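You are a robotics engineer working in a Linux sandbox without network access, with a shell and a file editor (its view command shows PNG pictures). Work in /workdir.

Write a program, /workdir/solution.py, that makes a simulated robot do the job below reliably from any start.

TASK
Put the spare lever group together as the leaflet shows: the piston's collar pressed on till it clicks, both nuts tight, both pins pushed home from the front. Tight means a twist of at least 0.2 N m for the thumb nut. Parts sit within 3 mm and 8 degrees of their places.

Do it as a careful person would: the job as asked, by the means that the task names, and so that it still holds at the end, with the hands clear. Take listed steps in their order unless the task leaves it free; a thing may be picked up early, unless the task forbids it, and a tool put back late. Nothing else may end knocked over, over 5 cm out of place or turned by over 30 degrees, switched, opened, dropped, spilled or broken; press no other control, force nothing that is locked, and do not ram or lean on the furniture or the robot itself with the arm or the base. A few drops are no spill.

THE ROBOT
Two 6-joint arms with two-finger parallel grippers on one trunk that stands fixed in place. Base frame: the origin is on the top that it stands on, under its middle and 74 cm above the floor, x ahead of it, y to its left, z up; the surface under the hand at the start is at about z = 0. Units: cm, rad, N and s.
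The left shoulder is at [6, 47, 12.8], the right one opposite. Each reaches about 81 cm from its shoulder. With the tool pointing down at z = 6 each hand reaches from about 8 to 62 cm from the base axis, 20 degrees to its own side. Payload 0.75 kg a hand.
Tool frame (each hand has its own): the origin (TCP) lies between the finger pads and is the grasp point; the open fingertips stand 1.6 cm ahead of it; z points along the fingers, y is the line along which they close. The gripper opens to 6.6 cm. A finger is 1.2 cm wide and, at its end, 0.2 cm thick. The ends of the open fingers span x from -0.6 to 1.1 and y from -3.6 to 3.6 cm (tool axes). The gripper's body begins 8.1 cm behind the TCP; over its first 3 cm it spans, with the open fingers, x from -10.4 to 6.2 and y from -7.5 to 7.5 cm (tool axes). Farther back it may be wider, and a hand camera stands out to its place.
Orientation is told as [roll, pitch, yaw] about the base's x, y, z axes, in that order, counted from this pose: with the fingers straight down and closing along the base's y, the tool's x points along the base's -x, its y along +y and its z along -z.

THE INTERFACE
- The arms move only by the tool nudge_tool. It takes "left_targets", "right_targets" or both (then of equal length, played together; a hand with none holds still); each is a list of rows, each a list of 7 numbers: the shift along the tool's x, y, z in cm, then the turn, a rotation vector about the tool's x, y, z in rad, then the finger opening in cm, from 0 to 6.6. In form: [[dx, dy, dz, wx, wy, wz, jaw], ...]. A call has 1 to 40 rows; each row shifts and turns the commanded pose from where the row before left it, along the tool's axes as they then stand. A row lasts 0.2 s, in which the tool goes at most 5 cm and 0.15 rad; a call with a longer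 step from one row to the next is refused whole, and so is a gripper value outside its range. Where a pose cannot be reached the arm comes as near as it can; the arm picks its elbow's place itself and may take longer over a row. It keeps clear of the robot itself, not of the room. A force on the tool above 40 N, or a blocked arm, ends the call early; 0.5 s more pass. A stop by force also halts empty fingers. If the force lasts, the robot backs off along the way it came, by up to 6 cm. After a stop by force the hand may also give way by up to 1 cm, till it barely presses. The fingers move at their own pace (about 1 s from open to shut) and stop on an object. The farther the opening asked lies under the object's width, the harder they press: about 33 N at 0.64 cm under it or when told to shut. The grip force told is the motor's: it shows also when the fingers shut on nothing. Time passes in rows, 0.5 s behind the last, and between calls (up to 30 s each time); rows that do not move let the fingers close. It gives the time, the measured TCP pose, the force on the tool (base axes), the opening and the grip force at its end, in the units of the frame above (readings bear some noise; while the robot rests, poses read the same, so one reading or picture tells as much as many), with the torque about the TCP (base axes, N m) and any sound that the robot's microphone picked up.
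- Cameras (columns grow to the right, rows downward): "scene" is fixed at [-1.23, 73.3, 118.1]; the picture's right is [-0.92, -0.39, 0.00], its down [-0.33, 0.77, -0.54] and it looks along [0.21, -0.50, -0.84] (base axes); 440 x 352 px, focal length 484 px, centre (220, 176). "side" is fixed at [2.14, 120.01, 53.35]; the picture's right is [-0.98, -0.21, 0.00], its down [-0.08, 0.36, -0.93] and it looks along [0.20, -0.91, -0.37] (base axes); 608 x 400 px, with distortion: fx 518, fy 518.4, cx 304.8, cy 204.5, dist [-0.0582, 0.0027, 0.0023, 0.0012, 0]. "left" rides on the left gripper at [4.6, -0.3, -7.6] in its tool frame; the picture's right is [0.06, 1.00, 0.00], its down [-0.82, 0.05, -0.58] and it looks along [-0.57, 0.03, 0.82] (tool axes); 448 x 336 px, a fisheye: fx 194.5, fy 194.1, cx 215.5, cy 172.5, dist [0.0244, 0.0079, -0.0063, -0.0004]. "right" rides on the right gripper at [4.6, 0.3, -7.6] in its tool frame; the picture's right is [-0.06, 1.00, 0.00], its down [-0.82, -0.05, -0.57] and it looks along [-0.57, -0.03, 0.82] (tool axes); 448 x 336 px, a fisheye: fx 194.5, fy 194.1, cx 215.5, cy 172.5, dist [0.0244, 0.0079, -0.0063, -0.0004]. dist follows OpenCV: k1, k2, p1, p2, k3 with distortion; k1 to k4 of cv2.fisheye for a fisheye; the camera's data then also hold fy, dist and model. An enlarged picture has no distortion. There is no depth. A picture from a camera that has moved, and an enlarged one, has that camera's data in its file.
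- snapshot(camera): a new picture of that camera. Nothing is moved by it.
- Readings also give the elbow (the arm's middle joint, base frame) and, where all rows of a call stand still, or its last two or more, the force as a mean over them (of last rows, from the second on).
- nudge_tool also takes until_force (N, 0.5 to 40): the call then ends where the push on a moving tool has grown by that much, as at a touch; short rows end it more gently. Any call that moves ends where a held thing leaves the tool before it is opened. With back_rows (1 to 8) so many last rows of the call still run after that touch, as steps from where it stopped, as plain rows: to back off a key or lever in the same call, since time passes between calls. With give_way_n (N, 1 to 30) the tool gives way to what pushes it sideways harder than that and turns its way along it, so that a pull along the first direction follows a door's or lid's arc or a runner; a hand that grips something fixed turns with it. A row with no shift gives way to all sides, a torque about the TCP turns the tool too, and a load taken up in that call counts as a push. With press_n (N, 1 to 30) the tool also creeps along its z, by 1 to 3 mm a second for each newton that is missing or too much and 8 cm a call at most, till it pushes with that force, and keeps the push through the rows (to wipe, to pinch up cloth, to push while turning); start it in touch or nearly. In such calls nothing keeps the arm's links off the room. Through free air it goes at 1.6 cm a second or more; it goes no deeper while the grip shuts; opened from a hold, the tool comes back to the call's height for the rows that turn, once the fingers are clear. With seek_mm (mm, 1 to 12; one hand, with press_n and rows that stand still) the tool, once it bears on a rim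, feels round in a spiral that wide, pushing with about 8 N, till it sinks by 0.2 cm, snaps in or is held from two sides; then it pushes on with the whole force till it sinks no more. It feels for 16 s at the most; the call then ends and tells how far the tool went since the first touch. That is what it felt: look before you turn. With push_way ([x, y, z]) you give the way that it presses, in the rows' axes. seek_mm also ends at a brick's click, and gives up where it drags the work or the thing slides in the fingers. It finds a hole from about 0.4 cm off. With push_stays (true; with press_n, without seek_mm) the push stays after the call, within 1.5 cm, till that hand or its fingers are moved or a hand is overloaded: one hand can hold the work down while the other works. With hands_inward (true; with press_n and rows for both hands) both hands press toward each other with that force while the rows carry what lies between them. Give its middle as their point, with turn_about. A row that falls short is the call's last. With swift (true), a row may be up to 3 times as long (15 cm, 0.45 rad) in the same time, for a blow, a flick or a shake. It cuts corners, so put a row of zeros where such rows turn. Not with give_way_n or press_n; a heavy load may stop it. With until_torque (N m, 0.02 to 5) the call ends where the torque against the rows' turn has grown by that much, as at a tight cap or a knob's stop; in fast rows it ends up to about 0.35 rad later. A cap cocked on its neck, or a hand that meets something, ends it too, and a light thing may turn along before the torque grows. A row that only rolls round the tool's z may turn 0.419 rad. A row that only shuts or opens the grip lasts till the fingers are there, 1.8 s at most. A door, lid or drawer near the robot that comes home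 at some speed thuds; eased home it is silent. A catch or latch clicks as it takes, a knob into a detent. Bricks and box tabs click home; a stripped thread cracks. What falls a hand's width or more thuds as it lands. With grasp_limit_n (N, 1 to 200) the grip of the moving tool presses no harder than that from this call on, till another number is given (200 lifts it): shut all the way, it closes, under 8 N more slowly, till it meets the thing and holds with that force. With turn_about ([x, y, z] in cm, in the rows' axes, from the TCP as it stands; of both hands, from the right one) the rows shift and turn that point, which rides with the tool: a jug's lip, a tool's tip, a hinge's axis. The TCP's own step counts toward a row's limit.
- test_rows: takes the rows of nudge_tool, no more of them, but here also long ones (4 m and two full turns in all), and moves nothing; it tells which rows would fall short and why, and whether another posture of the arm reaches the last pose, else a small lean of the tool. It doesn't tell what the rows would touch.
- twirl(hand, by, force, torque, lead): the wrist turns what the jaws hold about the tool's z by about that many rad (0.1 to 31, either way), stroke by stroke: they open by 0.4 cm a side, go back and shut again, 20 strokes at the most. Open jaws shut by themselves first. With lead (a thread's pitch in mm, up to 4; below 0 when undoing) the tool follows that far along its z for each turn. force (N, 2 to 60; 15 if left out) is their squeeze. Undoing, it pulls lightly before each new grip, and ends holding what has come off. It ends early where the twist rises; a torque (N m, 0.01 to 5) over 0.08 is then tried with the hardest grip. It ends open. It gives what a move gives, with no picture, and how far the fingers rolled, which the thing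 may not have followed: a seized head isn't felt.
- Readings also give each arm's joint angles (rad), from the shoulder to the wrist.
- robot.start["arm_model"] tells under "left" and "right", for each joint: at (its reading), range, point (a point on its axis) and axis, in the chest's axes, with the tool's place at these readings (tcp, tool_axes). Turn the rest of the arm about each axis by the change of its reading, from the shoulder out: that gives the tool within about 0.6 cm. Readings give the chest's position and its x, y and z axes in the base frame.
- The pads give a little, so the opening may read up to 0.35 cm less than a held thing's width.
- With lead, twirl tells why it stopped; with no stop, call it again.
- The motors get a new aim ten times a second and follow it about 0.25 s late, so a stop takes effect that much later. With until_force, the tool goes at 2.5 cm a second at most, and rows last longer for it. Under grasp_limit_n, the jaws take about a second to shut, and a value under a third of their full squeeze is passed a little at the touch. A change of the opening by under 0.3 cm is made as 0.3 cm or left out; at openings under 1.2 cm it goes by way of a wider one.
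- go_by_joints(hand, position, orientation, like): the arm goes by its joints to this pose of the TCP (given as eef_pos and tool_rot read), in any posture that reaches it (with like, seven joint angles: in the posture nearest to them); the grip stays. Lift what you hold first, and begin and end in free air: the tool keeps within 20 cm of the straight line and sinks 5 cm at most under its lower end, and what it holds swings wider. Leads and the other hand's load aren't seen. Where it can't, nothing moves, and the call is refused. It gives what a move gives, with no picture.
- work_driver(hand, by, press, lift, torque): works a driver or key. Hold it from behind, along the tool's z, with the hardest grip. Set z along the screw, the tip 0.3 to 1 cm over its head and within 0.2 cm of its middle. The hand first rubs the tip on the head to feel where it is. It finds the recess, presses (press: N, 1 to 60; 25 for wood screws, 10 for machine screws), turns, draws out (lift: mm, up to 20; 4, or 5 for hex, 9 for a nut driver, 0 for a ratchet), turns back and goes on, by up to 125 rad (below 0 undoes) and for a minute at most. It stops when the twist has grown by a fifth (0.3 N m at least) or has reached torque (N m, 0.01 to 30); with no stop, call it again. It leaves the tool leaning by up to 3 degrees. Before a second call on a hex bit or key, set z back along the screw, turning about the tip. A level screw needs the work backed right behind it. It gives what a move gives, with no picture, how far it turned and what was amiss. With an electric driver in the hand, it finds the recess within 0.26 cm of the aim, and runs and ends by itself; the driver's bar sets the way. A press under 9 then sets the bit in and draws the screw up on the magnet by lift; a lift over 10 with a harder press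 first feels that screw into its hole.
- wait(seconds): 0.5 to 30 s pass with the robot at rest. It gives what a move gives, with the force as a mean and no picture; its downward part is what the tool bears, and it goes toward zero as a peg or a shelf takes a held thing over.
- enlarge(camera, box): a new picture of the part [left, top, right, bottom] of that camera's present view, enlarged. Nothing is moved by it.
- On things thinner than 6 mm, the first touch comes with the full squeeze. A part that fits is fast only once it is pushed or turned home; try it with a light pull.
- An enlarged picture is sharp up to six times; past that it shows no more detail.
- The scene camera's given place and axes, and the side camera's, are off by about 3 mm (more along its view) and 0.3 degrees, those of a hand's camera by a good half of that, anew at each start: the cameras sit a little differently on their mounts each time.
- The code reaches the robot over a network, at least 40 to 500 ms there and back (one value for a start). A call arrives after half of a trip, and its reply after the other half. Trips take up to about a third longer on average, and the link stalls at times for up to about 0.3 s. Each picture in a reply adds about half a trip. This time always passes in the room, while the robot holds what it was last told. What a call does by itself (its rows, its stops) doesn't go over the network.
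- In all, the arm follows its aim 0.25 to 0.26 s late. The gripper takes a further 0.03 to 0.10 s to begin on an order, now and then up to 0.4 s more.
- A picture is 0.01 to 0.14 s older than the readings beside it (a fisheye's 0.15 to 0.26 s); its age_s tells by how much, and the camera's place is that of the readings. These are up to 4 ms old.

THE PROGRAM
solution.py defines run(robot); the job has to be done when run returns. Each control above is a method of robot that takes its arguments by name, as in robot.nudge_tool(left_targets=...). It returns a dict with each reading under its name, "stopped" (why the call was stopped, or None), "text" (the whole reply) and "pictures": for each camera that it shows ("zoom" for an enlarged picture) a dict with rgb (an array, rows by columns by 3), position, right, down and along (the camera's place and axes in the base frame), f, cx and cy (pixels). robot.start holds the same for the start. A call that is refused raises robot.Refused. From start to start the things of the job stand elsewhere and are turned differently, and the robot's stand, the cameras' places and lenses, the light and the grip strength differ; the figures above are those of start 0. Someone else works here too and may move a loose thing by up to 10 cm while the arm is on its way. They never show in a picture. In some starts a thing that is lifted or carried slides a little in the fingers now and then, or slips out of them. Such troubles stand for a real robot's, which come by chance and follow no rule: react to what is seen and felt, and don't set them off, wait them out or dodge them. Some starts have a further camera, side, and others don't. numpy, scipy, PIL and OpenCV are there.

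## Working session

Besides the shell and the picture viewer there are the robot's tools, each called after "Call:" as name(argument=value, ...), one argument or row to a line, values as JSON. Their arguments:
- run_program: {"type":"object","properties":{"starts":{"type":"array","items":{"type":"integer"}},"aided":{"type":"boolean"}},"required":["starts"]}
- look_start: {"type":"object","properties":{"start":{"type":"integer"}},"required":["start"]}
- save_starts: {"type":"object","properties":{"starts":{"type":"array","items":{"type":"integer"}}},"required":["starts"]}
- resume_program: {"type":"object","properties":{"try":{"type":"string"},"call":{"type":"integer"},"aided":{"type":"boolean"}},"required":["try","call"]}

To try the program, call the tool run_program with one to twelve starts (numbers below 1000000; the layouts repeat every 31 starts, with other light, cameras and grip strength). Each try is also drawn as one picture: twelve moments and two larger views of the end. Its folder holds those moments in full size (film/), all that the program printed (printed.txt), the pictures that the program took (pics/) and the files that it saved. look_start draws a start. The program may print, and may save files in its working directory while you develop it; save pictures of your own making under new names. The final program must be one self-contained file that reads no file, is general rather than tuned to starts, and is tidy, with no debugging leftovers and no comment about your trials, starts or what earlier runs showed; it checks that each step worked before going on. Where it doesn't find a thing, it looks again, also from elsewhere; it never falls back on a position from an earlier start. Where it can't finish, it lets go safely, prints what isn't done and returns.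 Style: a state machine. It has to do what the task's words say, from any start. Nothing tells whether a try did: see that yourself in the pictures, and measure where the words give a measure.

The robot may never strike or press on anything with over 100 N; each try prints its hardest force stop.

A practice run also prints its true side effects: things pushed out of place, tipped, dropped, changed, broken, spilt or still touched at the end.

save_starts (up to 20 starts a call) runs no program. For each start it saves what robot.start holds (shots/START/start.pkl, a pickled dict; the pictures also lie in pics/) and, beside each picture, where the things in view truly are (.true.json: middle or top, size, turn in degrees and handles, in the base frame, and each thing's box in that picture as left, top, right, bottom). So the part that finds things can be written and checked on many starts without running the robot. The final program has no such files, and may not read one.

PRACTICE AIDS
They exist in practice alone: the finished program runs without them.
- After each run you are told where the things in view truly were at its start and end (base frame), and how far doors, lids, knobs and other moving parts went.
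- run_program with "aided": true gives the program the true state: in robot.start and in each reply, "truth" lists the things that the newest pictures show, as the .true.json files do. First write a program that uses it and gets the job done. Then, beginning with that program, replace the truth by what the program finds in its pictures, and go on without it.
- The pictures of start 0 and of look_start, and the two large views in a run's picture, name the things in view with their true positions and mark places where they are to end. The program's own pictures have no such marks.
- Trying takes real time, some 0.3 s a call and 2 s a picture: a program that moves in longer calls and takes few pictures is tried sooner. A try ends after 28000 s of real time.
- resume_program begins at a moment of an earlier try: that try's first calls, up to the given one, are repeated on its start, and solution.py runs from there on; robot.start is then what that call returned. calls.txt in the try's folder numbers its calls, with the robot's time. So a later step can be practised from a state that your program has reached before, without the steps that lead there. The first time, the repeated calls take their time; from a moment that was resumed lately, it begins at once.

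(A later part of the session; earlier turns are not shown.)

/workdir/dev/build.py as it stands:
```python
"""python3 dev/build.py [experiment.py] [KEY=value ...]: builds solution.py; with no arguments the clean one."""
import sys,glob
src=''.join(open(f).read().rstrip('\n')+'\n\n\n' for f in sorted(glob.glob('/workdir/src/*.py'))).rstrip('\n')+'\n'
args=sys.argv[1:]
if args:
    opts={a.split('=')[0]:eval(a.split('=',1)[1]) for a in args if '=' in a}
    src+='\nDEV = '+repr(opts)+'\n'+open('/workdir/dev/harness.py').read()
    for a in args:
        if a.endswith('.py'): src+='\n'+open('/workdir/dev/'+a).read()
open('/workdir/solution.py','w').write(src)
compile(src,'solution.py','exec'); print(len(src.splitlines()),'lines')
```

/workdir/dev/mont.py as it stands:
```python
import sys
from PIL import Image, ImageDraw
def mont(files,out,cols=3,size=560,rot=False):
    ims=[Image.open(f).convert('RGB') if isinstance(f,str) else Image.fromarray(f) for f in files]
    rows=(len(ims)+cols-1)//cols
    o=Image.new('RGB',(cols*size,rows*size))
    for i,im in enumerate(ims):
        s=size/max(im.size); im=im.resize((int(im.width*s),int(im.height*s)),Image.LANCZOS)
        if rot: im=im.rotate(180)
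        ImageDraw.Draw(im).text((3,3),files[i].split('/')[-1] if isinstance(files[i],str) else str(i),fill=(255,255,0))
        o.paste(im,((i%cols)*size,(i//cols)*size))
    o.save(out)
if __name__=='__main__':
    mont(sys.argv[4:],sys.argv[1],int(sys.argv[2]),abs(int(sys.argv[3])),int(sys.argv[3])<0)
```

Call:
resume_program(
  try="068_start243",
  call=108,
  aided=true,
)

```text
start 243: the program ran to its end; ended at 489 s after 358 calls; force stops 0; side effects: none; picture: runs/081_start243/film.png
truly, at the start (base frame, cm): spare group head middle [30.5, 3.4, 7.9], turned -97.0 degrees; cylinder liner middle [40.3, 21.3, 3.2], turned -108.0 degrees; piston middle [43.5, 34.2, 6.4], turned 19.0 degrees; piston seal middle [14.7, 12.0, 0.4], turned 95.0 degrees; piston seal middle [13.2, 26.6, 0.4], turned -2.0 degrees; spacer ring middle [26.4, 35.5, 0.4], turned -110.0 degrees; cylinder cover middle [27.0, -18.6, 2.3], turned -90.0 degrees; hand lever middle [38.5, -25.2, 3.9], turned -90.0 degrees; cross pin middle [29.9, -28.1, 3.4], turned -90.0 degrees; cross pin middle [29.9, -33.1, 3.4], turned -90.0 degrees; piston collar middle [24.8, 23.4, 0.8], turned -59.0 degrees; thumb nut middle [20.0, -27.6, 1.6], turned -90.0 degrees; thumb nut middle [20.0, -33.6, 1.6], turned -90.0 degrees; lever group leaflet middle [56.8, 1.5, 13.3], turned -89.0 degrees; parts board middle [29.5, -25.1, 2.4], turned -90.0 degrees
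truly, at the end (base frame, cm): spare group head middle [30.5, 3.4, 7.9], turned -97.0 degrees; cylinder liner middle [31.0, 7.3, 6.4], turned 121.0 degrees; piston middle [43.5, 34.2, 6.4], turned 19.0 degrees; piston seal middle [14.7, 12.0, 0.4], turned 95.0 degrees; piston seal middle [13.2, 26.6, 0.4], turned -2.0 degrees; spacer ring middle [26.4, 35.5, 0.4], turned -110.0 degrees; cylinder cover middle [27.0, -18.6, 2.3], turned -90.0 degrees; hand lever middle [38.5, -25.2, 3.9], turned -90.0 degrees; cross pin middle [29.9, -28.1, 3.4], turned -90.0 degrees; cross pin middle [29.9, -33.1, 3.4], turned -90.0 degrees; piston collar middle [24.8, 23.4, 0.8], turned -59.0 degrees; thumb nut middle [20.0, -27.6, 1.6], turned -90.0 degrees; thumb nut middle [20.0, -33.6, 1.6], turned -90.0 degrees; lever group leaflet middle [56.8, 1.5, 13.3], turned -89.0 degrees; parts board middle [29.5, -25.1, 2.4], turned -90.0 degrees; mill crank middle [36.6, 49.2, 16.3], turned -90.0 degrees
[466] Not done: put the piston in; put the first seal on; put the spacer ring on; put the second seal on; put t
calls 466 t 488.2 real 310 cpu 97
```

Call:
resume_program(
  try="069_start253",
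  call=524,
  aided=true,
)

```text
start 253: the program ran to its end; ended at 820 s after 68 calls; force stops 0; side effects: lg spacer was dropped, not set down; lg collar was dropped, not set down; picture: runs/082_start253/film.png
truly, at the start (base frame, cm): spare group head middle [36.8, -7.1, 7.9], turned 12.0 degrees; cylinder liner middle [37.6, 12.2, 3.2], turned 84.0 degrees; piston middle [43.6, 23.6, 6.4], turned -108.0 degrees; piston seal middle [21.6, 22.0, 0.4], turned 66.0 degrees; piston seal middle [13.9, 1.3, 0.4], turned -15.0 degrees; spacer ring middle [30.5, 26.8, 0.4], turned 137.0 degrees; cylinder cover middle [35.6, -24.0, 2.3], turned -95.0 degrees; hand lever middle [46.5, -31.5, 3.9], turned -95.0 degrees; cross pin middle [37.7, -33.7, 3.4], turned -95.0 degrees; cross pin middle [37.3, -38.7, 3.4], turned -95.0 degrees; piston collar middle [25.7, 14.2, 0.8], turned -96.0 degrees; thumb nut middle [26.0, -31.9, 1.6], turned 175.0 degrees; thumb nut middle [27.4, -38.4, 1.6], turned -95.0 degrees; crank nut middle [41.6, 43.4, 16.3], turned -90.0 degrees; mill hopper middle [41.6, 43.4, 11.5], turned -90.0 degrees; mill crank middle [41.6, 39.2, 16.3], turned -90.0 degrees
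truly, at the end (base frame, cm): spare group head middle [36.8, -7.1, 7.9], turned 12.0 degrees; cylinder liner middle [32.9, -7.9, 6.4], turned 161.0 degrees; piston middle [32.9, -8.0, 9.4], turned 12.0 degrees; piston seal middle [32.9, -8.0, 5.8], turned 162.0 degrees; piston seal middle [32.9, -7.9, 4.2], turned 99.0 degrees; spacer ring middle [32.9, -8.0, 5.0], turned -105.0 degrees; cylinder cover middle [35.6, -24.0, 2.3], turned -95.0 degrees; hand lever middle [46.5, -31.5, 3.9], turned -95.0 degrees; cross pin middle [37.7, -33.7, 3.4], turned -95.0 degrees; cross pin middle [37.3, -38.7, 3.4], turned -95.0 degrees; piston collar middle [32.9, -7.9, 7.2], turned -121.0 degrees; thumb nut middle [26.0, -31.9, 1.6], turned 175.0 degrees; thumb nut middle [27.4, -38.4, 1.6], turned -95.0 degrees; parts board middle [37.6, -30.7, 2.4], turned -95.0 degrees; lever group leaflet middle [64.2, -6.6, 13.3], turned -90.0 degrees
[592] Not done: press the collar till it clicks; put the cover on; turn the piston rod into line; put the lever
calls 592 t 820.2 real 280 cpu 11
```

Call:
resume_program(
  try="068_start250",
  call=278,
  aided=true,
)

```text
start 250: the program ran to its end; ended at 1619 s after 1576 calls; force stops 0; side effects: none; picture: runs/083_start250/film.png
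truly, at the start (base frame, cm): spare group head middle [32.9, 3.6, 7.9], turned -80.0 degrees; cylinder liner middle [21.7, 37.9, 3.2], turned -173.0 degrees; piston middle [49.1, 34.1, 6.4], turned -100.0 degrees; piston seal middle [36.1, 32.9, 0.4], turned 53.0 degrees; piston seal middle [14.2, 13.0, 0.4], turned 41.0 degrees; spacer ring middle [47.2, 20.2, 0.4], turned -112.0 degrees; cylinder cover middle [24.7, -17.2, 2.3], turned -91.0 degrees; hand lever middle [36.1, -23.9, 3.9], turned -91.0 degrees; cross pin middle [27.4, -26.7, 3.4], turned -91.0 degrees; cross pin middle [27.4, -31.7, 3.4], turned -91.0 degrees; piston collar middle [39.5, 22.7, 0.8], turned -121.0 degrees; thumb nut middle [17.3, -24.8, 1.6], turned 13.0 degrees; thumb nut middle [17.5, -32.1, 1.6], turned -91.0 degrees; parts board middle [27.1, -23.7, 2.4], turned -91.0 degrees; lever group leaflet middle [64.5, 3.9, 13.3], turned -89.0 degrees; mill crank middle [41.6, 49.2, 16.3], turned -90.0 degrees
truly, at the end (base frame, cm): spare group head middle [32.9, 3.6, 7.9], turned -80.0 degrees; cylinder liner middle [32.2, 7.5, 6.4], turned 120.0 degrees; piston middle [55.3, 26.5, 1.7], turned 141.0 degrees; piston seal middle [36.1, 32.9, 0.4], turned 53.0 degrees; piston seal middle [14.2, 13.0, 0.4], turned 41.0 degrees; spacer ring middle [47.2, 20.2, 0.4], turned -112.0 degrees; cylinder cover middle [24.7, -17.2, 2.3], turned -91.0 degrees; hand lever middle [36.1, -23.9, 3.9], turned -91.0 degrees; cross pin middle [27.4, -26.7, 3.4], turned -91.0 degrees; cross pin middle [27.4, -31.7, 3.4], turned -91.0 degrees; piston collar middle [39.5, 22.7, 0.8], turned -121.0 degrees; thumb nut middle [17.3, -24.8, 1.6], turned 13.0 degrees; thumb nut middle [17.5, -32.1,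 1.6], turned -91.0 degrees; mill crank middle [41.6, 49.2, 16.3], turned -90.0 degrees; crank nut middle [41.6, 53.4, 16.3], turned -90.0 degrees; mill hopper middle [41.6, 53.4, 11.5], turned -90.0 degrees
[593] T: put the piston in: not found: piston
[907] T: put the piston in: not found: piston
[1227] T: put the piston in: not found: piston
[1540] T: put the piston in: not found: piston
[1852] T: put the piston in: not found: piston
[1854] Not done: put the piston in; put the first seal on; put the spacer ring on; put the second seal on; put t
calls 1854 t 1619.3 real 1379 cpu 595
```

Call:
resume_program(
  try="068_start247",
  call=158,
  aided=true,
)

```text
start 247: the program ran to its end; ended at 420 s after 76 calls; force stops 0; side effects: none; picture: runs/084_start247/film.png
truly, at the start (base frame, cm): spare group head middle [14.6, 24.3, 7.9], turned 166.0 degrees; cylinder liner middle [36.7, 29.6, 3.2], turned 112.0 degrees; piston middle [45.2, 30.8, 6.4], turned -100.0 degrees; piston seal middle [22.3, 39.5, 0.4], turned -91.0 degrees; piston seal middle [10.8, 1.1, 0.4], turned -136.0 degrees; spacer ring middle [33.1, 13.0, 0.4], turned 45.0 degrees; cylinder cover middle [28.0, -16.3, 2.3], turned -84.0 degrees; hand lever middle [40.2, -21.6, 3.9], turned -84.0 degrees; cross pin middle [31.9, -25.4, 3.4], turned -84.0 degrees; cross pin middle [32.5, -30.4, 3.4], turned -84.0 degrees; piston collar middle [41.0, 12.9, 0.8], turned -118.0 degrees; thumb nut middle [22.1, -26.0, 1.6], turned -84.0 degrees; thumb nut middle [22.7, -32.0, 1.6], turned -84.0 degrees; parts board middle [31.2, -22.5, 2.4], turned -84.0 degrees; mill crank middle [36.6, 49.2, 16.3], turned -90.0 degrees; lever group leaflet middle [59.3, 3.6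, 13.3], turned -90.0 degrees
truly, at the end (base frame, cm): spare group head middle [14.6, 24.3, 7.9], turned 166.0 degrees; cylinder liner middle [18.5, 23.3, 6.4], turned 172.0 degrees; piston middle [45.2, 30.8, 6.4], turned -100.0 degrees; piston seal middle [22.3, 39.5, 0.4], turned -91.0 degrees; piston seal middle [10.8, 1.1, 0.4], turned -136.0 degrees; spacer ring middle [33.1, 13.0, 0.4], turned 45.0 degrees; cylinder cover middle [28.0, -16.3, 2.3], turned -84.0 degrees; hand lever middle [40.2, -21.6, 3.9], turned -84.0 degrees; cross pin middle [31.9, -25.4, 3.4], turned -84.0 degrees; cross pin middle [32.5, -30.4, 3.4], turned -84.0 degrees; piston collar middle [41.0, 12.9, 0.8], turned -118.0 degrees; thumb nut middle [22.1, -26.0, 1.6], turned -84.0 degrees; thumb nut middle [22.7, -32.0, 1.6], turned -84.0 degrees; worn cone burr middle [22.6, 46.4, 2.0], turned -90.0 degrees; mill crank middle [36.6, 49.2, 16.3], turned -90.0 degrees; crank nut middle [36.6, 53.4, 16.3], turned -90.0 degrees
[160] T: put the liner in: the liner cannot be brought to its place in this grip
[234] Not done: put the piston in; put the first seal on; put the spacer ring on; put the second seal on; put t
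calls 234 t 418.9 real 139 cpu 9
```

Call:
resume_program(
  try="068_start242",
  call=156,
  aided=true,
)

```text
start 242: the program ran to its end; ended at 633 s after 380 calls; force stops 0; side effects: none; picture: runs/085_start242/film.png
truly, at the start (base frame, cm): spare group head middle [46.1, 2.4, 7.9], turned 91.0 degrees; cylinder liner middle [30.1, -3.8, 3.2], turned 19.0 degrees; piston middle [45.8, 25.0, 6.4], turned -109.0 degrees; piston seal middle [23.2, 25.9, 0.4], turned 177.0 degrees; piston seal middle [20.9, 3.6, 0.4], turned 124.0 degrees; spacer ring middle [43.3, 17.8, 0.4], turned 10.0 degrees; cylinder cover middle [24.6, -28.6, 2.3], turned -60.0 degrees; hand lever middle [37.9, -28.6, 3.9], turned -60.0 degrees; cross pin middle [31.8, -35.4, 3.4], turned -60.0 degrees; cross pin middle [34.3, -39.7, 3.4], turned -60.0 degrees; piston collar middle [34.4, 13.0, 0.8], turned 103.0 degrees; thumb nut middle [23.0, -39.9, 1.6], turned -60.0 degrees; thumb nut middle [26.0, -45.1, 1.6], turned -60.0 degrees; parts board middle [30.0, -33.0, 2.4], turned -60.0 degrees; mill crank middle [41.6, 39.2, 16.3], turned -90.0 degrees; lever group leaflet middle [64.6, -6.4, 13.3], turned -91.0 degrees
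truly, at the end (base frame, cm): spare group head middle [44.2, -0.3, 7.9], turned 79.0 degrees; cylinder liner middle [6.8, -33.7, 2.8], turned 78.0 degrees; piston middle [45.8, 25.0, 6.4], turned -109.0 degrees; piston seal middle [23.2, 25.9, 0.4], turned 177.0 degrees; piston seal middle [20.4, 4.1, 0.4], turned 122.0 degrees; spacer ring middle [43.3, 17.8, 0.4], turned 10.0 degrees; cylinder cover middle [24.6, -28.6, 2.3], turned -60.0 degrees; hand lever middle [37.9, -28.6, 3.9], turned -60.0 degrees; cross pin middle [31.8, -35.4, 3.4], turned -60.0 degrees; cross pin middle [34.3, -39.7, 3.4], turned -60.0 degrees; piston collar middle [34.4, 13.0, 0.8], turned 103.0 degrees; thumb nut middle [23.0, -39.9, 1.6], turned -60.0 degrees; thumb nut middle [26.0, -45.1, 1.6], turned -60.0 degrees; crank nut middle [41.6, 43.4, 16.3], turned -90.0 degrees; mill crank middle [41.6, 39.2, 16.3], turned -90.0 degrees; mill hopper middle [41.6, 43.4, 11.5], turned -90.0 degrees
[489] T: put the liner in: the right arm fell short
[504] T: put the liner in: the right arm fell short
[518] T: put the liner in: the hand met something above the liner
[533] T: put the liner in: the right arm fell short
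[536] Not done: put the liner in; put the piston in; put the first seal on; put the spacer ring on; put the sec
calls 536 t 632.5 real 417 cpu 127
```

```bash
cd /workdir && cat dev/off.py | head -40; sed -n '/^ 278/,/^ 330/p' runs/068_start250/log.txt | grep -av "rate \|nudge" | cut -c1-200 | head -70
```

```text
"""Offline planning on saved starts."""
import sys,glob,json,pickle,time
src=''.join(open(f).read()+'\n\n' for f in sorted(glob.glob('/workdir/src/*.py')))
DEV={'draw':0}
exec(compile(src,'src','exec')); exec(open('/workdir/dev/harness.py').read())
G.log=open('/tmp/off.log','w')
class Fake:
    def __init__(s,i): s.start=pickle.load(open(f'/workdir/shots/{i}/start.pkl','rb'))
def truths(i):
    return list({(t['name'],tuple(t['centre'])):t for f in glob.glob(f'/workdir/shots/{i}/pics/*.true.json') for t in json.load(open(f))['things']}.values())
def load_pic(path):
    d=json.load(open(path+'.json')); d['rgb']=np.array(Image.open(path+'.png').convert('RGB')); return d
 278  420.5     DROPPED piston 11 [40.82 36.49 34.43]
 278  420.5  TRACE play < drive < travel < approach < approach < bring < fit
 278  420.5  CHECKPOINT t278 278
 278  420.5  PRINT Trouble while trying to put the piston in: the left arm DROP
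 278  420.5  STATE recover | put the piston in | real 494 cpu 77
 278  420.5  check_load(left,_)
 279  421.7  retreat(left)
 280  423.1   withdraw(left,_)
 281  425.0  check_load(right,_)
 281  425.0  retreat(right)
 281  425.0  STATE search | put the piston in | real 495 cpu 77
 281  425.0  search()
 282  426.8   search_with(left)
 283  426.8    seen_at_haunt(left,piston)
 284  426.8       see piston REJECTED score 0.03 n 401 chi 0.7 off [ 0.04 -0.04 -0.04] [ 0.3  0.3 -0. ] sd 0.24 err [-6.37  7.53  4.71] tilt 0.1/97 yaw 80.0/141.0 cpu 0.1
 285  426.8       see piston REJECTED score 0.06 n 395 chi 7.9 off [-1.1  -1.93 -1.59] [-1.3  0.3 -1. ] sd 1.01 err [-6.37  7.53  4.71] tilt 0.1/97 yaw 80.0/141.0 cpu 0.3
 286  426.8       see piston REJECTED score 0.03 n 410 chi 1.4 off [0.23 0.12 0.09] [-0.  -0.   0.3] sd 0.24 err [-13.49   9.51   4.7 ] tilt 0.0/97 yaw 78.1/141.0 cpu 0.2
 287  426.8       see piston REJECTED score 0.03 n 442 chi 4.3 off [-0.87  1.17  1.16] [ 1.7 -0.9  0.8] sd 1.01 err [-13.49   9.51   4.7 ] tilt 0.0/97 yaw 78.1/141.0 cpu 0.3
 287  426.8     -> False
 287  426.8    spot(left,piston,_)
 287  426.8     -> False
 287  426.8    spot(left,piston,_)
 288  426.8     -> False
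 288  426.8   search_with(right)
 289  426.8    seen_at_haunt(right,piston)
 289  426.8     -> False
 289  426.8    spot(right,piston,_)
 289  426.8     -> False
 289  426.8    spot(right,piston,_)
 289  426.8     -> False
 289  426.8   search_with(scene)
 290  426.8    seen_at_haunt(scene,piston)
 291  426.8       see piston REJECTED score 0.05 n 385 chi 1.8 off [ 0.28  0.16 -0.03] [ 0.  -0.2  0.1] sd 0.28 err [-6.37  7.53  4.71] tilt 0.1/97 yaw 80.0/141.0 cpu 0.1
 292  426.8       see piston REJECTED score 0.13 n 375 chi 28.0 off [-0.84 -2.92  2.51] [  1.  -13.8 -15.1] sd 1.02 err [-6.37  7.53  4.71] tilt 0.1/97 yaw 80.0/141.0 cpu 0.2
 293  426.8       see piston REJECTED score 0.00 n 401 chi 0.2 off [-0.02  0.1  -0.06] [ 0.1  0.  -0. ] sd 0.28 err [-13.49   9.51   4.7 ] tilt 0.0/97 yaw 78.1/141.0 cpu 0.1
 294  426.8       see piston REJECTED score 0.02 n 389 chi 3.1 off [-1.12 -0.8   0.67] [0.  2.8 1.2] sd 1.02 err [-13.49   9.51   4.7 ] tilt 0.0/97 yaw 78.1/141.0 cpu 0.2
 294  426.8     -> False
 294  426.8    spot(scene,piston,_)
 294  426.8     -> False
 294  426.8    spot(scene,piston,_)
 294  426.8     -> False
 295  426.8    spot(scene,piston,_,parts board)
 295  426.8     -> False
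 295  426.8   search_with(side)
 296  426.8    seen_at_haunt(side,piston)
 297  426.8       see piston REJECTED score 0.07 n 371 chi 2.8 off [0.27 0.15 0.03] [ 0.2  0.3 -0.3] sd 0.26 err [-6.37  7.53  4.71] tilt 0.1/97 yaw 80.0/141.0 cpu 0.1
 298  426.8       see piston REJECTED score 0.12 n 374 chi 12.1 off [ 2.36  0.48 -0.93] [1.  1.6 3.9] sd 1.01 err [-6.37  7.53  4.71] tilt 0.1/97 yaw 80.0/141.0 cpu 0.2
 299  426.8       see piston REJECTED score 0.09 n 372 chi 4.9 off [ 0.29 -0.26  0.26] [-0.1  0.3 -0.1] sd 0.25 err [-13.49   9.51   4.7 ] tilt 0.0/97 yaw 78.1/141.0 cpu 0.1
 300  426.8       see piston REJECTED score 0.13 n 367 chi 13.1 off [-1.46 -0.95  2.32] [-1.9  1.2  2.7] sd 1.01 err [-13.49   9.51   4.7 ] tilt 0.0/97 yaw 78.1/141.0 cpu 0.2
 300  426.8     -> False
 300  426.8    spot(side,piston,_)
 300  426.8     -> False
 300  426.8    spot(side,piston,_)
 301  426.8       see piston OK score 0.56 n 210 chi 1.3 off [-0.09  0.07  0.35] [ 0.  -0.  -0.1] sd 5.00 err [ 0.   -0.75 -0.23] tilt 98.7/97 yaw 46.6/141.0 cpu 0.0
 301  426.8     -> True
 301  426.8  FELL piston found calls 23 [([55.3, 26.5, 1.7], 97, [-14.5, 26.3, 1.8])]
 301  426.8  STATE fetch | put the piston in | real 520 cpu 87
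 301  426.8  STATE make_room | put the piston in | real 536 cpu 96
 301  426.8  take(spacer ring,_)
 302  449.2   approach(left,_)
 302  449.2    park(right)
 302  449.2    travel(left,_,_)
 303  456.3     check_table(left)
 305  458.9   sight(left,spacer ring)
 306  458.9      see spacer ring OK score 0.78 n 748 chi 1.2 off [ 0.14 -0.08 -0.07] [ 0.  -0.  -0.1] sd 0.17 err [-0.13 -0.    0.02] tilt 0.1/0 yaw -0.0/-112.0 cpu 0.1
 307  461.2     settled across 0.07 along 0.20 turn 0.2 band [1.29 0.96 1.28 0.89 1.27 1.1 ]
 307  461.2   sight(left,spacer ring)
 308  461.2      see spacer ring OK score 0.76 n 900 chi 0.1 off [ 0.01 -0.01  0.  ] [-0.1  0.   0. ] sd 0.11 err [-0.13  0.01  0.02] tilt 0.1/0 yaw -0.0/-112.0 cpu 0.2
 308  461.2     settled across 0.07 along 0.21 turn 0.2 band [1.29 0.96 1.28 0.89 1.27 1.1 ]
 308  461.2   ease(left,_,0.90)
```

```bash
cd /workdir && grep -a "rate .* piston\|search_with\|see piston" runs/083_start250/log.txt | awk '$1<600' | cut -c1-150 | head -90
```

```text
 282  426.8   search_with(left)
 285  426.8       see piston REJECTED score 0.04 n 405 chi 0.7 off [0.08 0.12 0.11] [-0.1 -0.1  0.2] sd 0.22 err [-6.37  7.53  4.71] tilt 0.1/97 yaw 8
 286  426.8       see piston REJECTED score 0.06 n 409 chi 10.9 off [-1.17 -2.32 -1.95] [-0.5  0.2  1.3] sd 1.00 err [-6.37  7.53  4.71] tilt 0.1/97 y
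 287  426.8       see piston REJECTED score 0.03 n 400 chi 1.5 off [ 0.   -0.06 -0.06] [-0.  -0.5 -0.2] sd 0.22 err [-13.49   9.53   4.7 ] tilt 0.0/97
 288  426.8       see piston REJECTED score 0.05 n 260 chi 11.6 off [ 2.04 -1.56 -1.65] [-2.5 -0.3  1.2] sd 1.00 err [-13.49   9.53   4.7 ] tilt 0.0/9
 289  426.8        rate left piston [50.64 30.62] 0.37 edges 0.44
 289  426.8        rate left piston [59.64 21.73] 0.12 edges 0.17
 289  426.8   search_with(right)
 290  426.8   search_with(scene)
 293  426.8       see piston REJECTED score 0.35 n 221 chi 13.6 off [ 0.09 -0.17  0.03] [-20.7  -1.4   1.1] sd 0.34 err [-20.4  -35.39   4.98] tilt 34
 294  426.8       see piston REJECTED score 0.16 n 277 chi 7.2 off [-0.53 -0.44 -0.  ] [ 0.6 -7.3  6.1] sd 0.34 err [-21.14 -38.84   5.51] tilt 0.0/97
 295  426.8       see piston REJECTED score 0.15 n 306 chi 17.1 off [-1.26 -0.53 -0.  ] [ 4.5 -0.3  0.1] sd 0.34 err [-22.64 -39.14   5.51] tilt 0.0/9
 297  426.8       see piston REJECTED score 0.15 n 357 chi 5.1 off [-0.31 -0.63  0.07] [-3.4 -0.8  0.6] sd 0.34 err [-38.87 -46.69   5.98] tilt 22.9/9
 298  426.8       see piston REJECTED score 0.17 n 390 chi 5.8 off [-0.51 -0.05  0.08] [ 8.7  2.4 -1.4] sd 0.34 err [-29.79 -35.17   4.71] tilt 40.1/9
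 299  426.8       see piston REJECTED score 0.13 n 359 chi 1.3 off [ 0.22 -0.02  0.1 ] [-4.8 -0.3  0.4] sd 0.34 err [-38.15 -38.41   5.68] tilt 11.5/9
 304  426.8       see piston REJECTED score 0.05 n 390 chi 1.8 off [ 0.28 -0.05  0.07] [-0.2  0.1  0.2] sd 0.24 err [-6.37  7.53  4.71] tilt 0.1/97 ya
 305  426.8       see piston REJECTED score 0.09 n 384 chi 9.9 off [-0.98 -1.58  1.37] [ 0.7 -6.8 -9.5] sd 1.01 err [-6.37  7.53  4.71] tilt 0.1/97 ya
 306  426.8       see piston REJECTED score 0.01 n 401 chi 0.3 off [ 0.02  0.   -0.02] [-0.1 -0.2  0.1] sd 0.24 err [-13.49   9.53   4.7 ] tilt 0.0/97
 307  426.8       see piston REJECTED score 0.02 n 390 chi 3.8 off [-0.97 -0.84  0.72] [-0.2  4.5  2.6] sd 1.01 err [-13.49   9.53   4.7 ] tilt 0.0/97
 308  426.8        rate scene piston [ 15.47 -18.79] 0.07 edges 0.14
 308  426.8        rate scene piston [ 31.52 -13.35] 0.06 edges 0.13
 308  426.8        rate scene piston [ 17.12 -13.21] 0.08 edges 0.15
 308  426.8        rate scene piston [ 15.5  -15.59] 0.07 edges 0.16
 308  426.8        rate scene piston [ 28.72 -13.32] 0.05 edges 0.11
 308  426.8        rate scene piston [ 19.92 -14.03] 0.05 edges 0.11
 308  426.8   search_with(side)
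 311  426.8       see piston REJECTED score 0.14 n 373 chi 3.9 off [-0.1  -0.33  0.12] [ 9.2 -0.   0.1] sd 0.35 err [-28.03 -39.18   5.5 ] tilt 0.0/97
 312  426.8       see piston REJECTED score 0.16 n 368 chi 9.1 off [ 0.73 -0.29 -0.11] [-4.1 -2.9  9.8] sd 0.35 err [-31.03 -39.18   5.5 ] tilt 0.0/97
 313  426.8       see piston REJECTED score 0.16 n 342 chi 9.3 off [ 0.46  0.45 -0.39] [-11.7  -0.9   3.2] sd 0.35 err [-29.53 -38.88   5.5 ] tilt 0.0
 315  426.8       see piston REJECTED score 0.14 n 425 chi 2.6 off [-0.19 -0.28  0.09] [ 4.3  1.  -4.2] sd 0.35 err [-37.59 -35.66   4.91] tilt 34.4/9
 316  426.8       see piston REJECTED score 0.08 n 447 chi 5.2 off [ 0.39 -0.05  0.  ] [ 5.9 -2.9  9.1] sd 0.35 err [-34.4  -35.78   5.17] tilt 40.1/9
 317  426.8       see piston REJECTED score 0.08 n 438 chi 1.4 off [ 0.04  0.34 -0.08] [-1.1 -0.2  0.8] sd 0.35 err [-30.5  -36.38   5.53] tilt 40.1/9
 322  426.8       see piston REJECTED score 0.07 n 372 chi 5.3 off [ 0.3   0.14 -0.12] [ 0.1  0.5 -0.6] sd 0.24 err [-6.37  7.53  4.71] tilt 0.1/97 ya
 323  426.8       see piston REJECTED score 0.14 n 357 chi 16.6 off [ 0.64 -1.03  2.94] [-4.  -0.6 -1.4] sd 1.01 err [-6.37  7.53  4.71] tilt 0.1/97 y
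 324  426.8       see piston REJECTED score 0.08 n 373 chi 2.3 off [ 0.2  -0.15  0.21] [-0.   0.   0.2] sd 0.24 err [-13.49   9.53   4.7 ] tilt 0.0/97
 325  426.8       see piston REJECTED score 0.12 n 366 chi 6.9 off [-0.04 -0.63  1.68] [-2.6 -1.  -1.8] sd 1.01 err [-13.49   9.53   4.7 ] tilt 0.0/97
 326  426.8        rate side piston [49.89 30.41] 0.26 edges 0.28
 326  426.8        rate side piston [62.38 30.02] 0.10 edges 0.12
 327  426.8        rate side piston [ 19.11 -13.19] 0.06 edges 0.13
 327  426.8        rate side piston [ 25.51 -13.26] 0.06 edges 0.16
 327  426.8        rate side piston [ 16.31 -13.57] 0.05 edges 0.11
 327  426.8        rate side piston [ 15.41 -23.96] 0.04 edges 0.13
 327  426.8        rate side piston [ 15.44 -20.76] 0.04 edges 0.14
 330  458.6   search_with(left)
 333  458.6   search_with(scene)
 336  458.6       see piston REJECTED score 0.10 n 297 chi 1.4 off [ 0.19 -0.2   0.2 ] [ 3.1  0.1 -0.1] sd 0.32 err [-21.6  -13.33  13.96] tilt 34.4/9
 337  458.6       see piston REJECTED score 0.14 n 383 chi 5.1 off [ 0.21 -0.36 -0.08] [-5.4  6.3 -5.3] sd 0.32 err [-26.1  -13.93  13.83] tilt 34.4/9
 338  458.6       see piston REJECTED score 0.19 n 278 chi 12.3 off [-0.64 -0.73  0.1 ] [ 6.6 -5.8  4.9] sd 0.33 err [-21.42 -38.87   5.52] tilt 0.0/9
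 340  458.6       see piston REJECTED score 0.13 n 359 chi 1.2 off [ 0.25 -0.03  0.06] [-4.3 -0.1  0.2] sd 0.33 err [-38.2  -38.47   5.69] tilt 11.5/9
 341  458.6       see piston REJECTED score 0.14 n 355 chi 3.7 off [-0.44  0.26  0.04] [-6.2 -1.1  0.8] sd 0.34 err [-38.91 -46.75   5.99] tilt 22.9/9
 342  458.6       see piston REJECTED score 0.14 n 273 chi 4.3 off [-0.43  0.19  0.08] [ 5.  -4.9  3.8] sd 0.33 err [-28.11 -36.12   5.16] tilt 40.1/9
 347  458.6       see piston REJECTED score 0.07 n 391 chi 3.3 off [-0.29  0.12 -0.15] [-0.4 -0.3  0.1] sd 0.23 err [-6.37  7.53  4.71] tilt 0.1/97 ya
 348  458.6       see piston REJECTED score 0.08 n 392 chi 2.0 off [ 1.13 -0.47  0.4 ] [ 1.  -0.   0.6] sd 1.01 err [-6.37  7.53  4.71] tilt 0.1/97 ya
 349  458.6       see piston REJECTED score 0.08 n 399 chi 8.5 off [-0.47 -0.05 -0.01] [-0.   0.5 -0.6] sd 0.23 err [-13.49   9.53   4.7 ] tilt 0.0/97
 350  458.6       see piston REJECTED score 0.08 n 400 chi 2.2 off [ 0.33  0.95 -0.79] [ 1.   0.7 -0.5] sd 1.01 err [-13.49   9.53   4.7 ] tilt 0.0/97
 351  458.6        rate scene piston [ 15.45 -18.82] 0.07 edges 0.14
 351  458.6        rate scene piston [ 31.5  -13.38] 0.07 edges 0.14
 351  458.6        rate scene piston [ 15.48 -16.02] 0.08 edges 0.16
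 351  458.6        rate scene piston [ 18.7  -13.25] 0.07 edges 0.15
 351  458.6        rate scene piston [ 15.9  -13.22] 0.09 edges 0.18
 351  458.6        rate scene piston [ 28.7  -13.35] 0.05 edges 0.12
 353  473.2   search_with(left)
 356  473.2       see piston REJECTED score 0.06 n 375 chi 4.4 off [-0.31  0.16  0.09] [0.3 0.3 0.2] sd 0.22 err [-6.37  7.53  4.71] tilt 0.1/97 yaw 8
 357  473.2       see piston REJECTED score 0.09 n 283 chi 8.6 off [-2.07  1.71  1.16] [ 0.5 -0.1 -0.3] sd 1.01 err [-6.37  7.53  4.71] tilt 0.1/97 ya
 358  473.2       see piston REJECTED score 0.03 n 488 chi 0.1 off [-0.03 -0.02 -0.03] [-0.  -0.1  0.3] sd 0.22 err [-13.49   9.53   4.7 ] tilt 0.0/97
 359  473.2       see piston REJECTED score 0.04 n 463 chi 8.7 off [-0.12 -2.33 -1.56] [-1.1  1.6 -2.2] sd 1.00 err [-13.49   9.53   4.7 ] tilt 0.0/97
 363  480.5   search_with(left)
 366  480.5       see piston REJECTED score 0.20 n 280 chi 0.7 off [-0.14  0.    0.16] [-1.4 -1.5 -1. ] sd 0.31 err [-15.59  -2.64   6.3 ] tilt 0.0/97
 368  480.5       see piston REJECTED score 0.03 n 409 chi 0.7 off [-0.09 -0.08 -0.06] [ 0.2 -0.1  0.3] sd 0.22 err [-6.37  7.53  4.71] tilt 0.1/97 ya
 369  480.5       see piston REJECTED score 0.10 n 407 chi 14.5 off [-2.2   2.11  1.5 ] [ 1.5  5.3 -5.4] sd 1.00 err [-6.37  7.53  4.71] tilt 0.1/97 y
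 370  480.5       see piston REJECTED score 0.03 n 340 chi 2.2 off [-0.17 -0.15 -0.1 ] [ 0.3  0.4 -0.2] sd 0.22 err [-13.49   9.53   4.7 ] tilt 0.0/97
 371  480.5       see piston REJECTED score 0.07 n 337 chi 11.5 off [-2.94 -0.89 -0.64] [ 0.5 -3.2  5.9] sd 1.00 err [-13.49   9.53   4.7 ] tilt 0.0/9
 371  480.5   search_with(scene)
 374  480.5       see piston REJECTED score 0.32 n 218 chi 5.1 off [ 0.22  0.12 -0.08] [-11.4   2.8  -2.6] sd 0.33 err [-20.4  -36.82   5.04] tilt 28.
 375  480.5       see piston REJECTED score 0.16 n 305 chi 17.1 off [-1.2  -0.57  0.05] [ 4.5 -0.2  0. ] sd 0.33 err [-22.66 -39.19   5.52] tilt 0.0/9
 376  480.5       see piston REJECTED score 0.12 n 337 chi 3.8 off [-0.19 -0.   -0.02] [-10.6  -1.1   0.8] sd 0.33 err [-24.16 -39.19   5.52] tilt 0.0
 378  480.5       see piston REJECTED score 0.14 n 355 chi 3.4 off [-0.42  0.24 -0.01] [-6.1 -1.   0.8] sd 0.34 err [-38.92 -46.79   6.  ] tilt 22.9/9
 379  480.5       see piston REJECTED score 0.12 n 359 chi 1.3 off [-0.12  0.2   0.01] [-4.8  0.1  0.1] sd 0.33 err [-38.51 -38.8    5.78] tilt 11.5/9
 380  480.5       see piston REJECTED score 0.15 n 389 chi 6.1 off [-0.3  -0.37  0.12] [10.8  1.8 -1.8] sd 0.33 err [-29.85 -35.27   4.71] tilt 40.1/9
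 385  480.5       see piston REJECTED score 0.05 n 389 chi 0.8 off [-0.04 -0.12  0.07] [-0.2 -0.  -0.1] sd 0.23 err [-6.37  7.53  4.71] tilt 0.1/97 ya
 386  480.5       see piston REJECTED score 0.08 n 385 chi 2.9 off [-0.35 -1.02  0.88] [ 0.6  0.1 -2.3] sd 1.01 err [-6.37  7.53  4.71] tilt 0.1/97 ya
 387  480.5       see piston REJECTED score 0.01 n 401 chi 0.6 off [-0.11  0.09 -0.08] [-0.1  0.1 -0. ] sd 0.23 err [-13.49   9.53   4.7 ] tilt 0.0/97
 388  480.5       see piston REJECTED score 0.02 n 391 chi 4.9 off [-1.18 -0.81  0.69] [0.8 5.7 4.5] sd 1.01 err [-13.49   9.53   4.7 ] tilt 0.0/97 ya
 389  480.5        rate scene piston [ 15.43 -18.85] 0.06 edges 0.13
 389  480.5        rate scene piston [ 31.48 -13.41] 0.09 edges 0.18
 389  480.5        rate scene piston [ 15.46 -16.05] 0.08 edges 0.16
 389  480.5        rate scene piston [ 18.68 -13.28] 0.07 edges 0.14
 389  480.5        rate scene piston [ 15.88 -13.26] 0.09 edges 0.18
 389  480.5        rate scene piston [ 28.68 -13.38] 0.05 edges 0.11
 394  499.2   search_with(left)
```

```bash
cd /workdir && ls runs/083_start250/pics | sed -n 1,50p | tr '\n' ' '; ls runs/083_start250 | head -30
```

```text
1000_zoom.json 1000_zoom.png 1001_zoom.json 1001_zoom.png 1002_left.json 1002_left.png 1003_zoom.json 1003_zoom.png 1004_zoom.json 1004_zoom.png 1005_scene.json 1005_scene.png 1006_zoom.json 1006_zoom.png 1007_zoom.json 1007_zoom.png 1008_zoom.json 1008_zoom.png 1009_zoom.json 1009_zoom.png 1010_zoom.json 1010_zoom.png 1011_zoom.json 1011_zoom.png 1012_zoom.json 1012_zoom.png 1013_zoom.json 1013_zoom.png 1014_zoom.json 1014_zoom.png 1015_zoom.json 1015_zoom.png 1016_zoom.json 1016_zoom.png 1017_zoom.json 1017_zoom.png 1018_zoom.json 1018_zoom.png 1019_zoom.json 1019_zoom.png 1020_zoom.json 1020_zoom.png 1021_zoom.json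 1021_zoom.png 1022_zoom.json 1022_zoom.png 1025_zoom.json 1025_zoom.png 1026_zoom.json 1026_zoom.png calls.pkl
calls.txt
ck_t1227.pkl
ck_t1540.pkl
ck_t593.pkl
ck_t907.pkl
film
film.png
log.txt
pics
printed.txt
solution.py
v0284.jpg
v0285.jpg
v0286.jpg
v0287.jpg
v0288.jpg
v0292.jpg
v0293.jpg
v0294.jpg
v0295.jpg
v0296.jpg
v0297.jpg
v0298.jpg
v0299.jpg
v0300.jpg
v0301.jpg
v0302.jpg
v0303.jpg
v0304.jpg
```

```bash
cd /workdir && ls runs/083_start250/pics/*.png | sort -t/ -k4 -n | head -14 | tr '\n' ' '; P=runs/083_start250/pics; python3 dev/mont.py /tmp/m.png 3 440 $(ls $P/*.png | sort -t/ -k4 -n | sed -n '1p;7p;9p')
```

```text
runs/083_start250/pics/326_left.png runs/083_start250/pics/327_zoom.png runs/083_start250/pics/328_zoom.png runs/083_start250/pics/329_zoom.png runs/083_start250/pics/330_zoom.png runs/083_start250/pics/331_zoom.png runs/083_start250/pics/332_zoom.png runs/083_start250/pics/333_right.png runs/083_start250/pics/334_scene.png runs/083_start250/pics/335_zoom.png runs/083_start250/pics/336_zoom.png runs/083_start250/pics/337_zoom.png runs/083_start250/pics/338_zoom.png runs/083_start250/pics/339_zoom.png 
```

View /tmp/m.png

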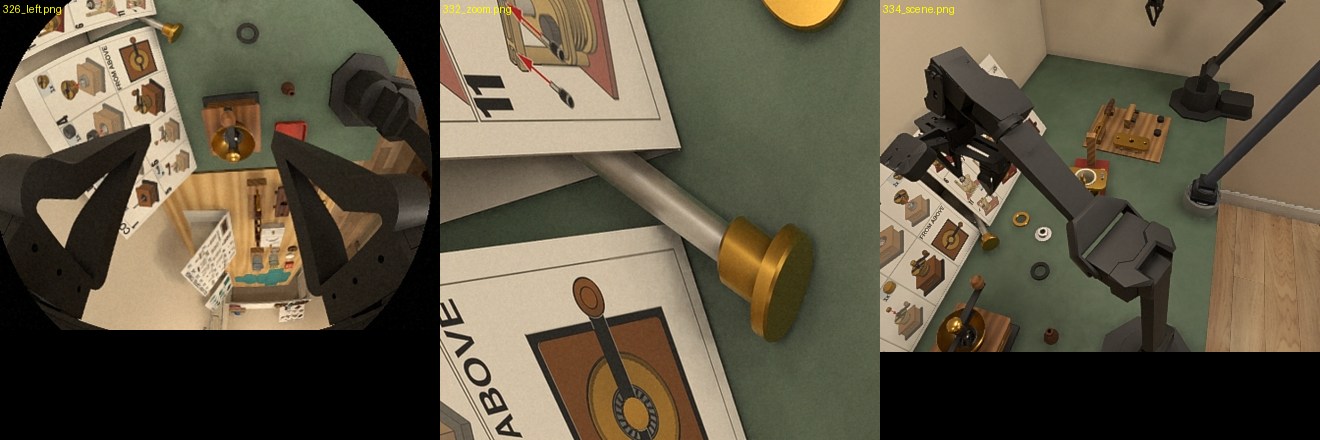

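```bash
cd /workdir && rm -rf runs/083_start250/pics runs/083_start250/v*.jpg; df -h /workdir | tail -1; python3 dev/build.py x7.py x12.py tries=4 times=2 "kinds='cover lever'" late=12
```

```text
/dev/vda        252G   31G   51G  39% /
3114 lines
```

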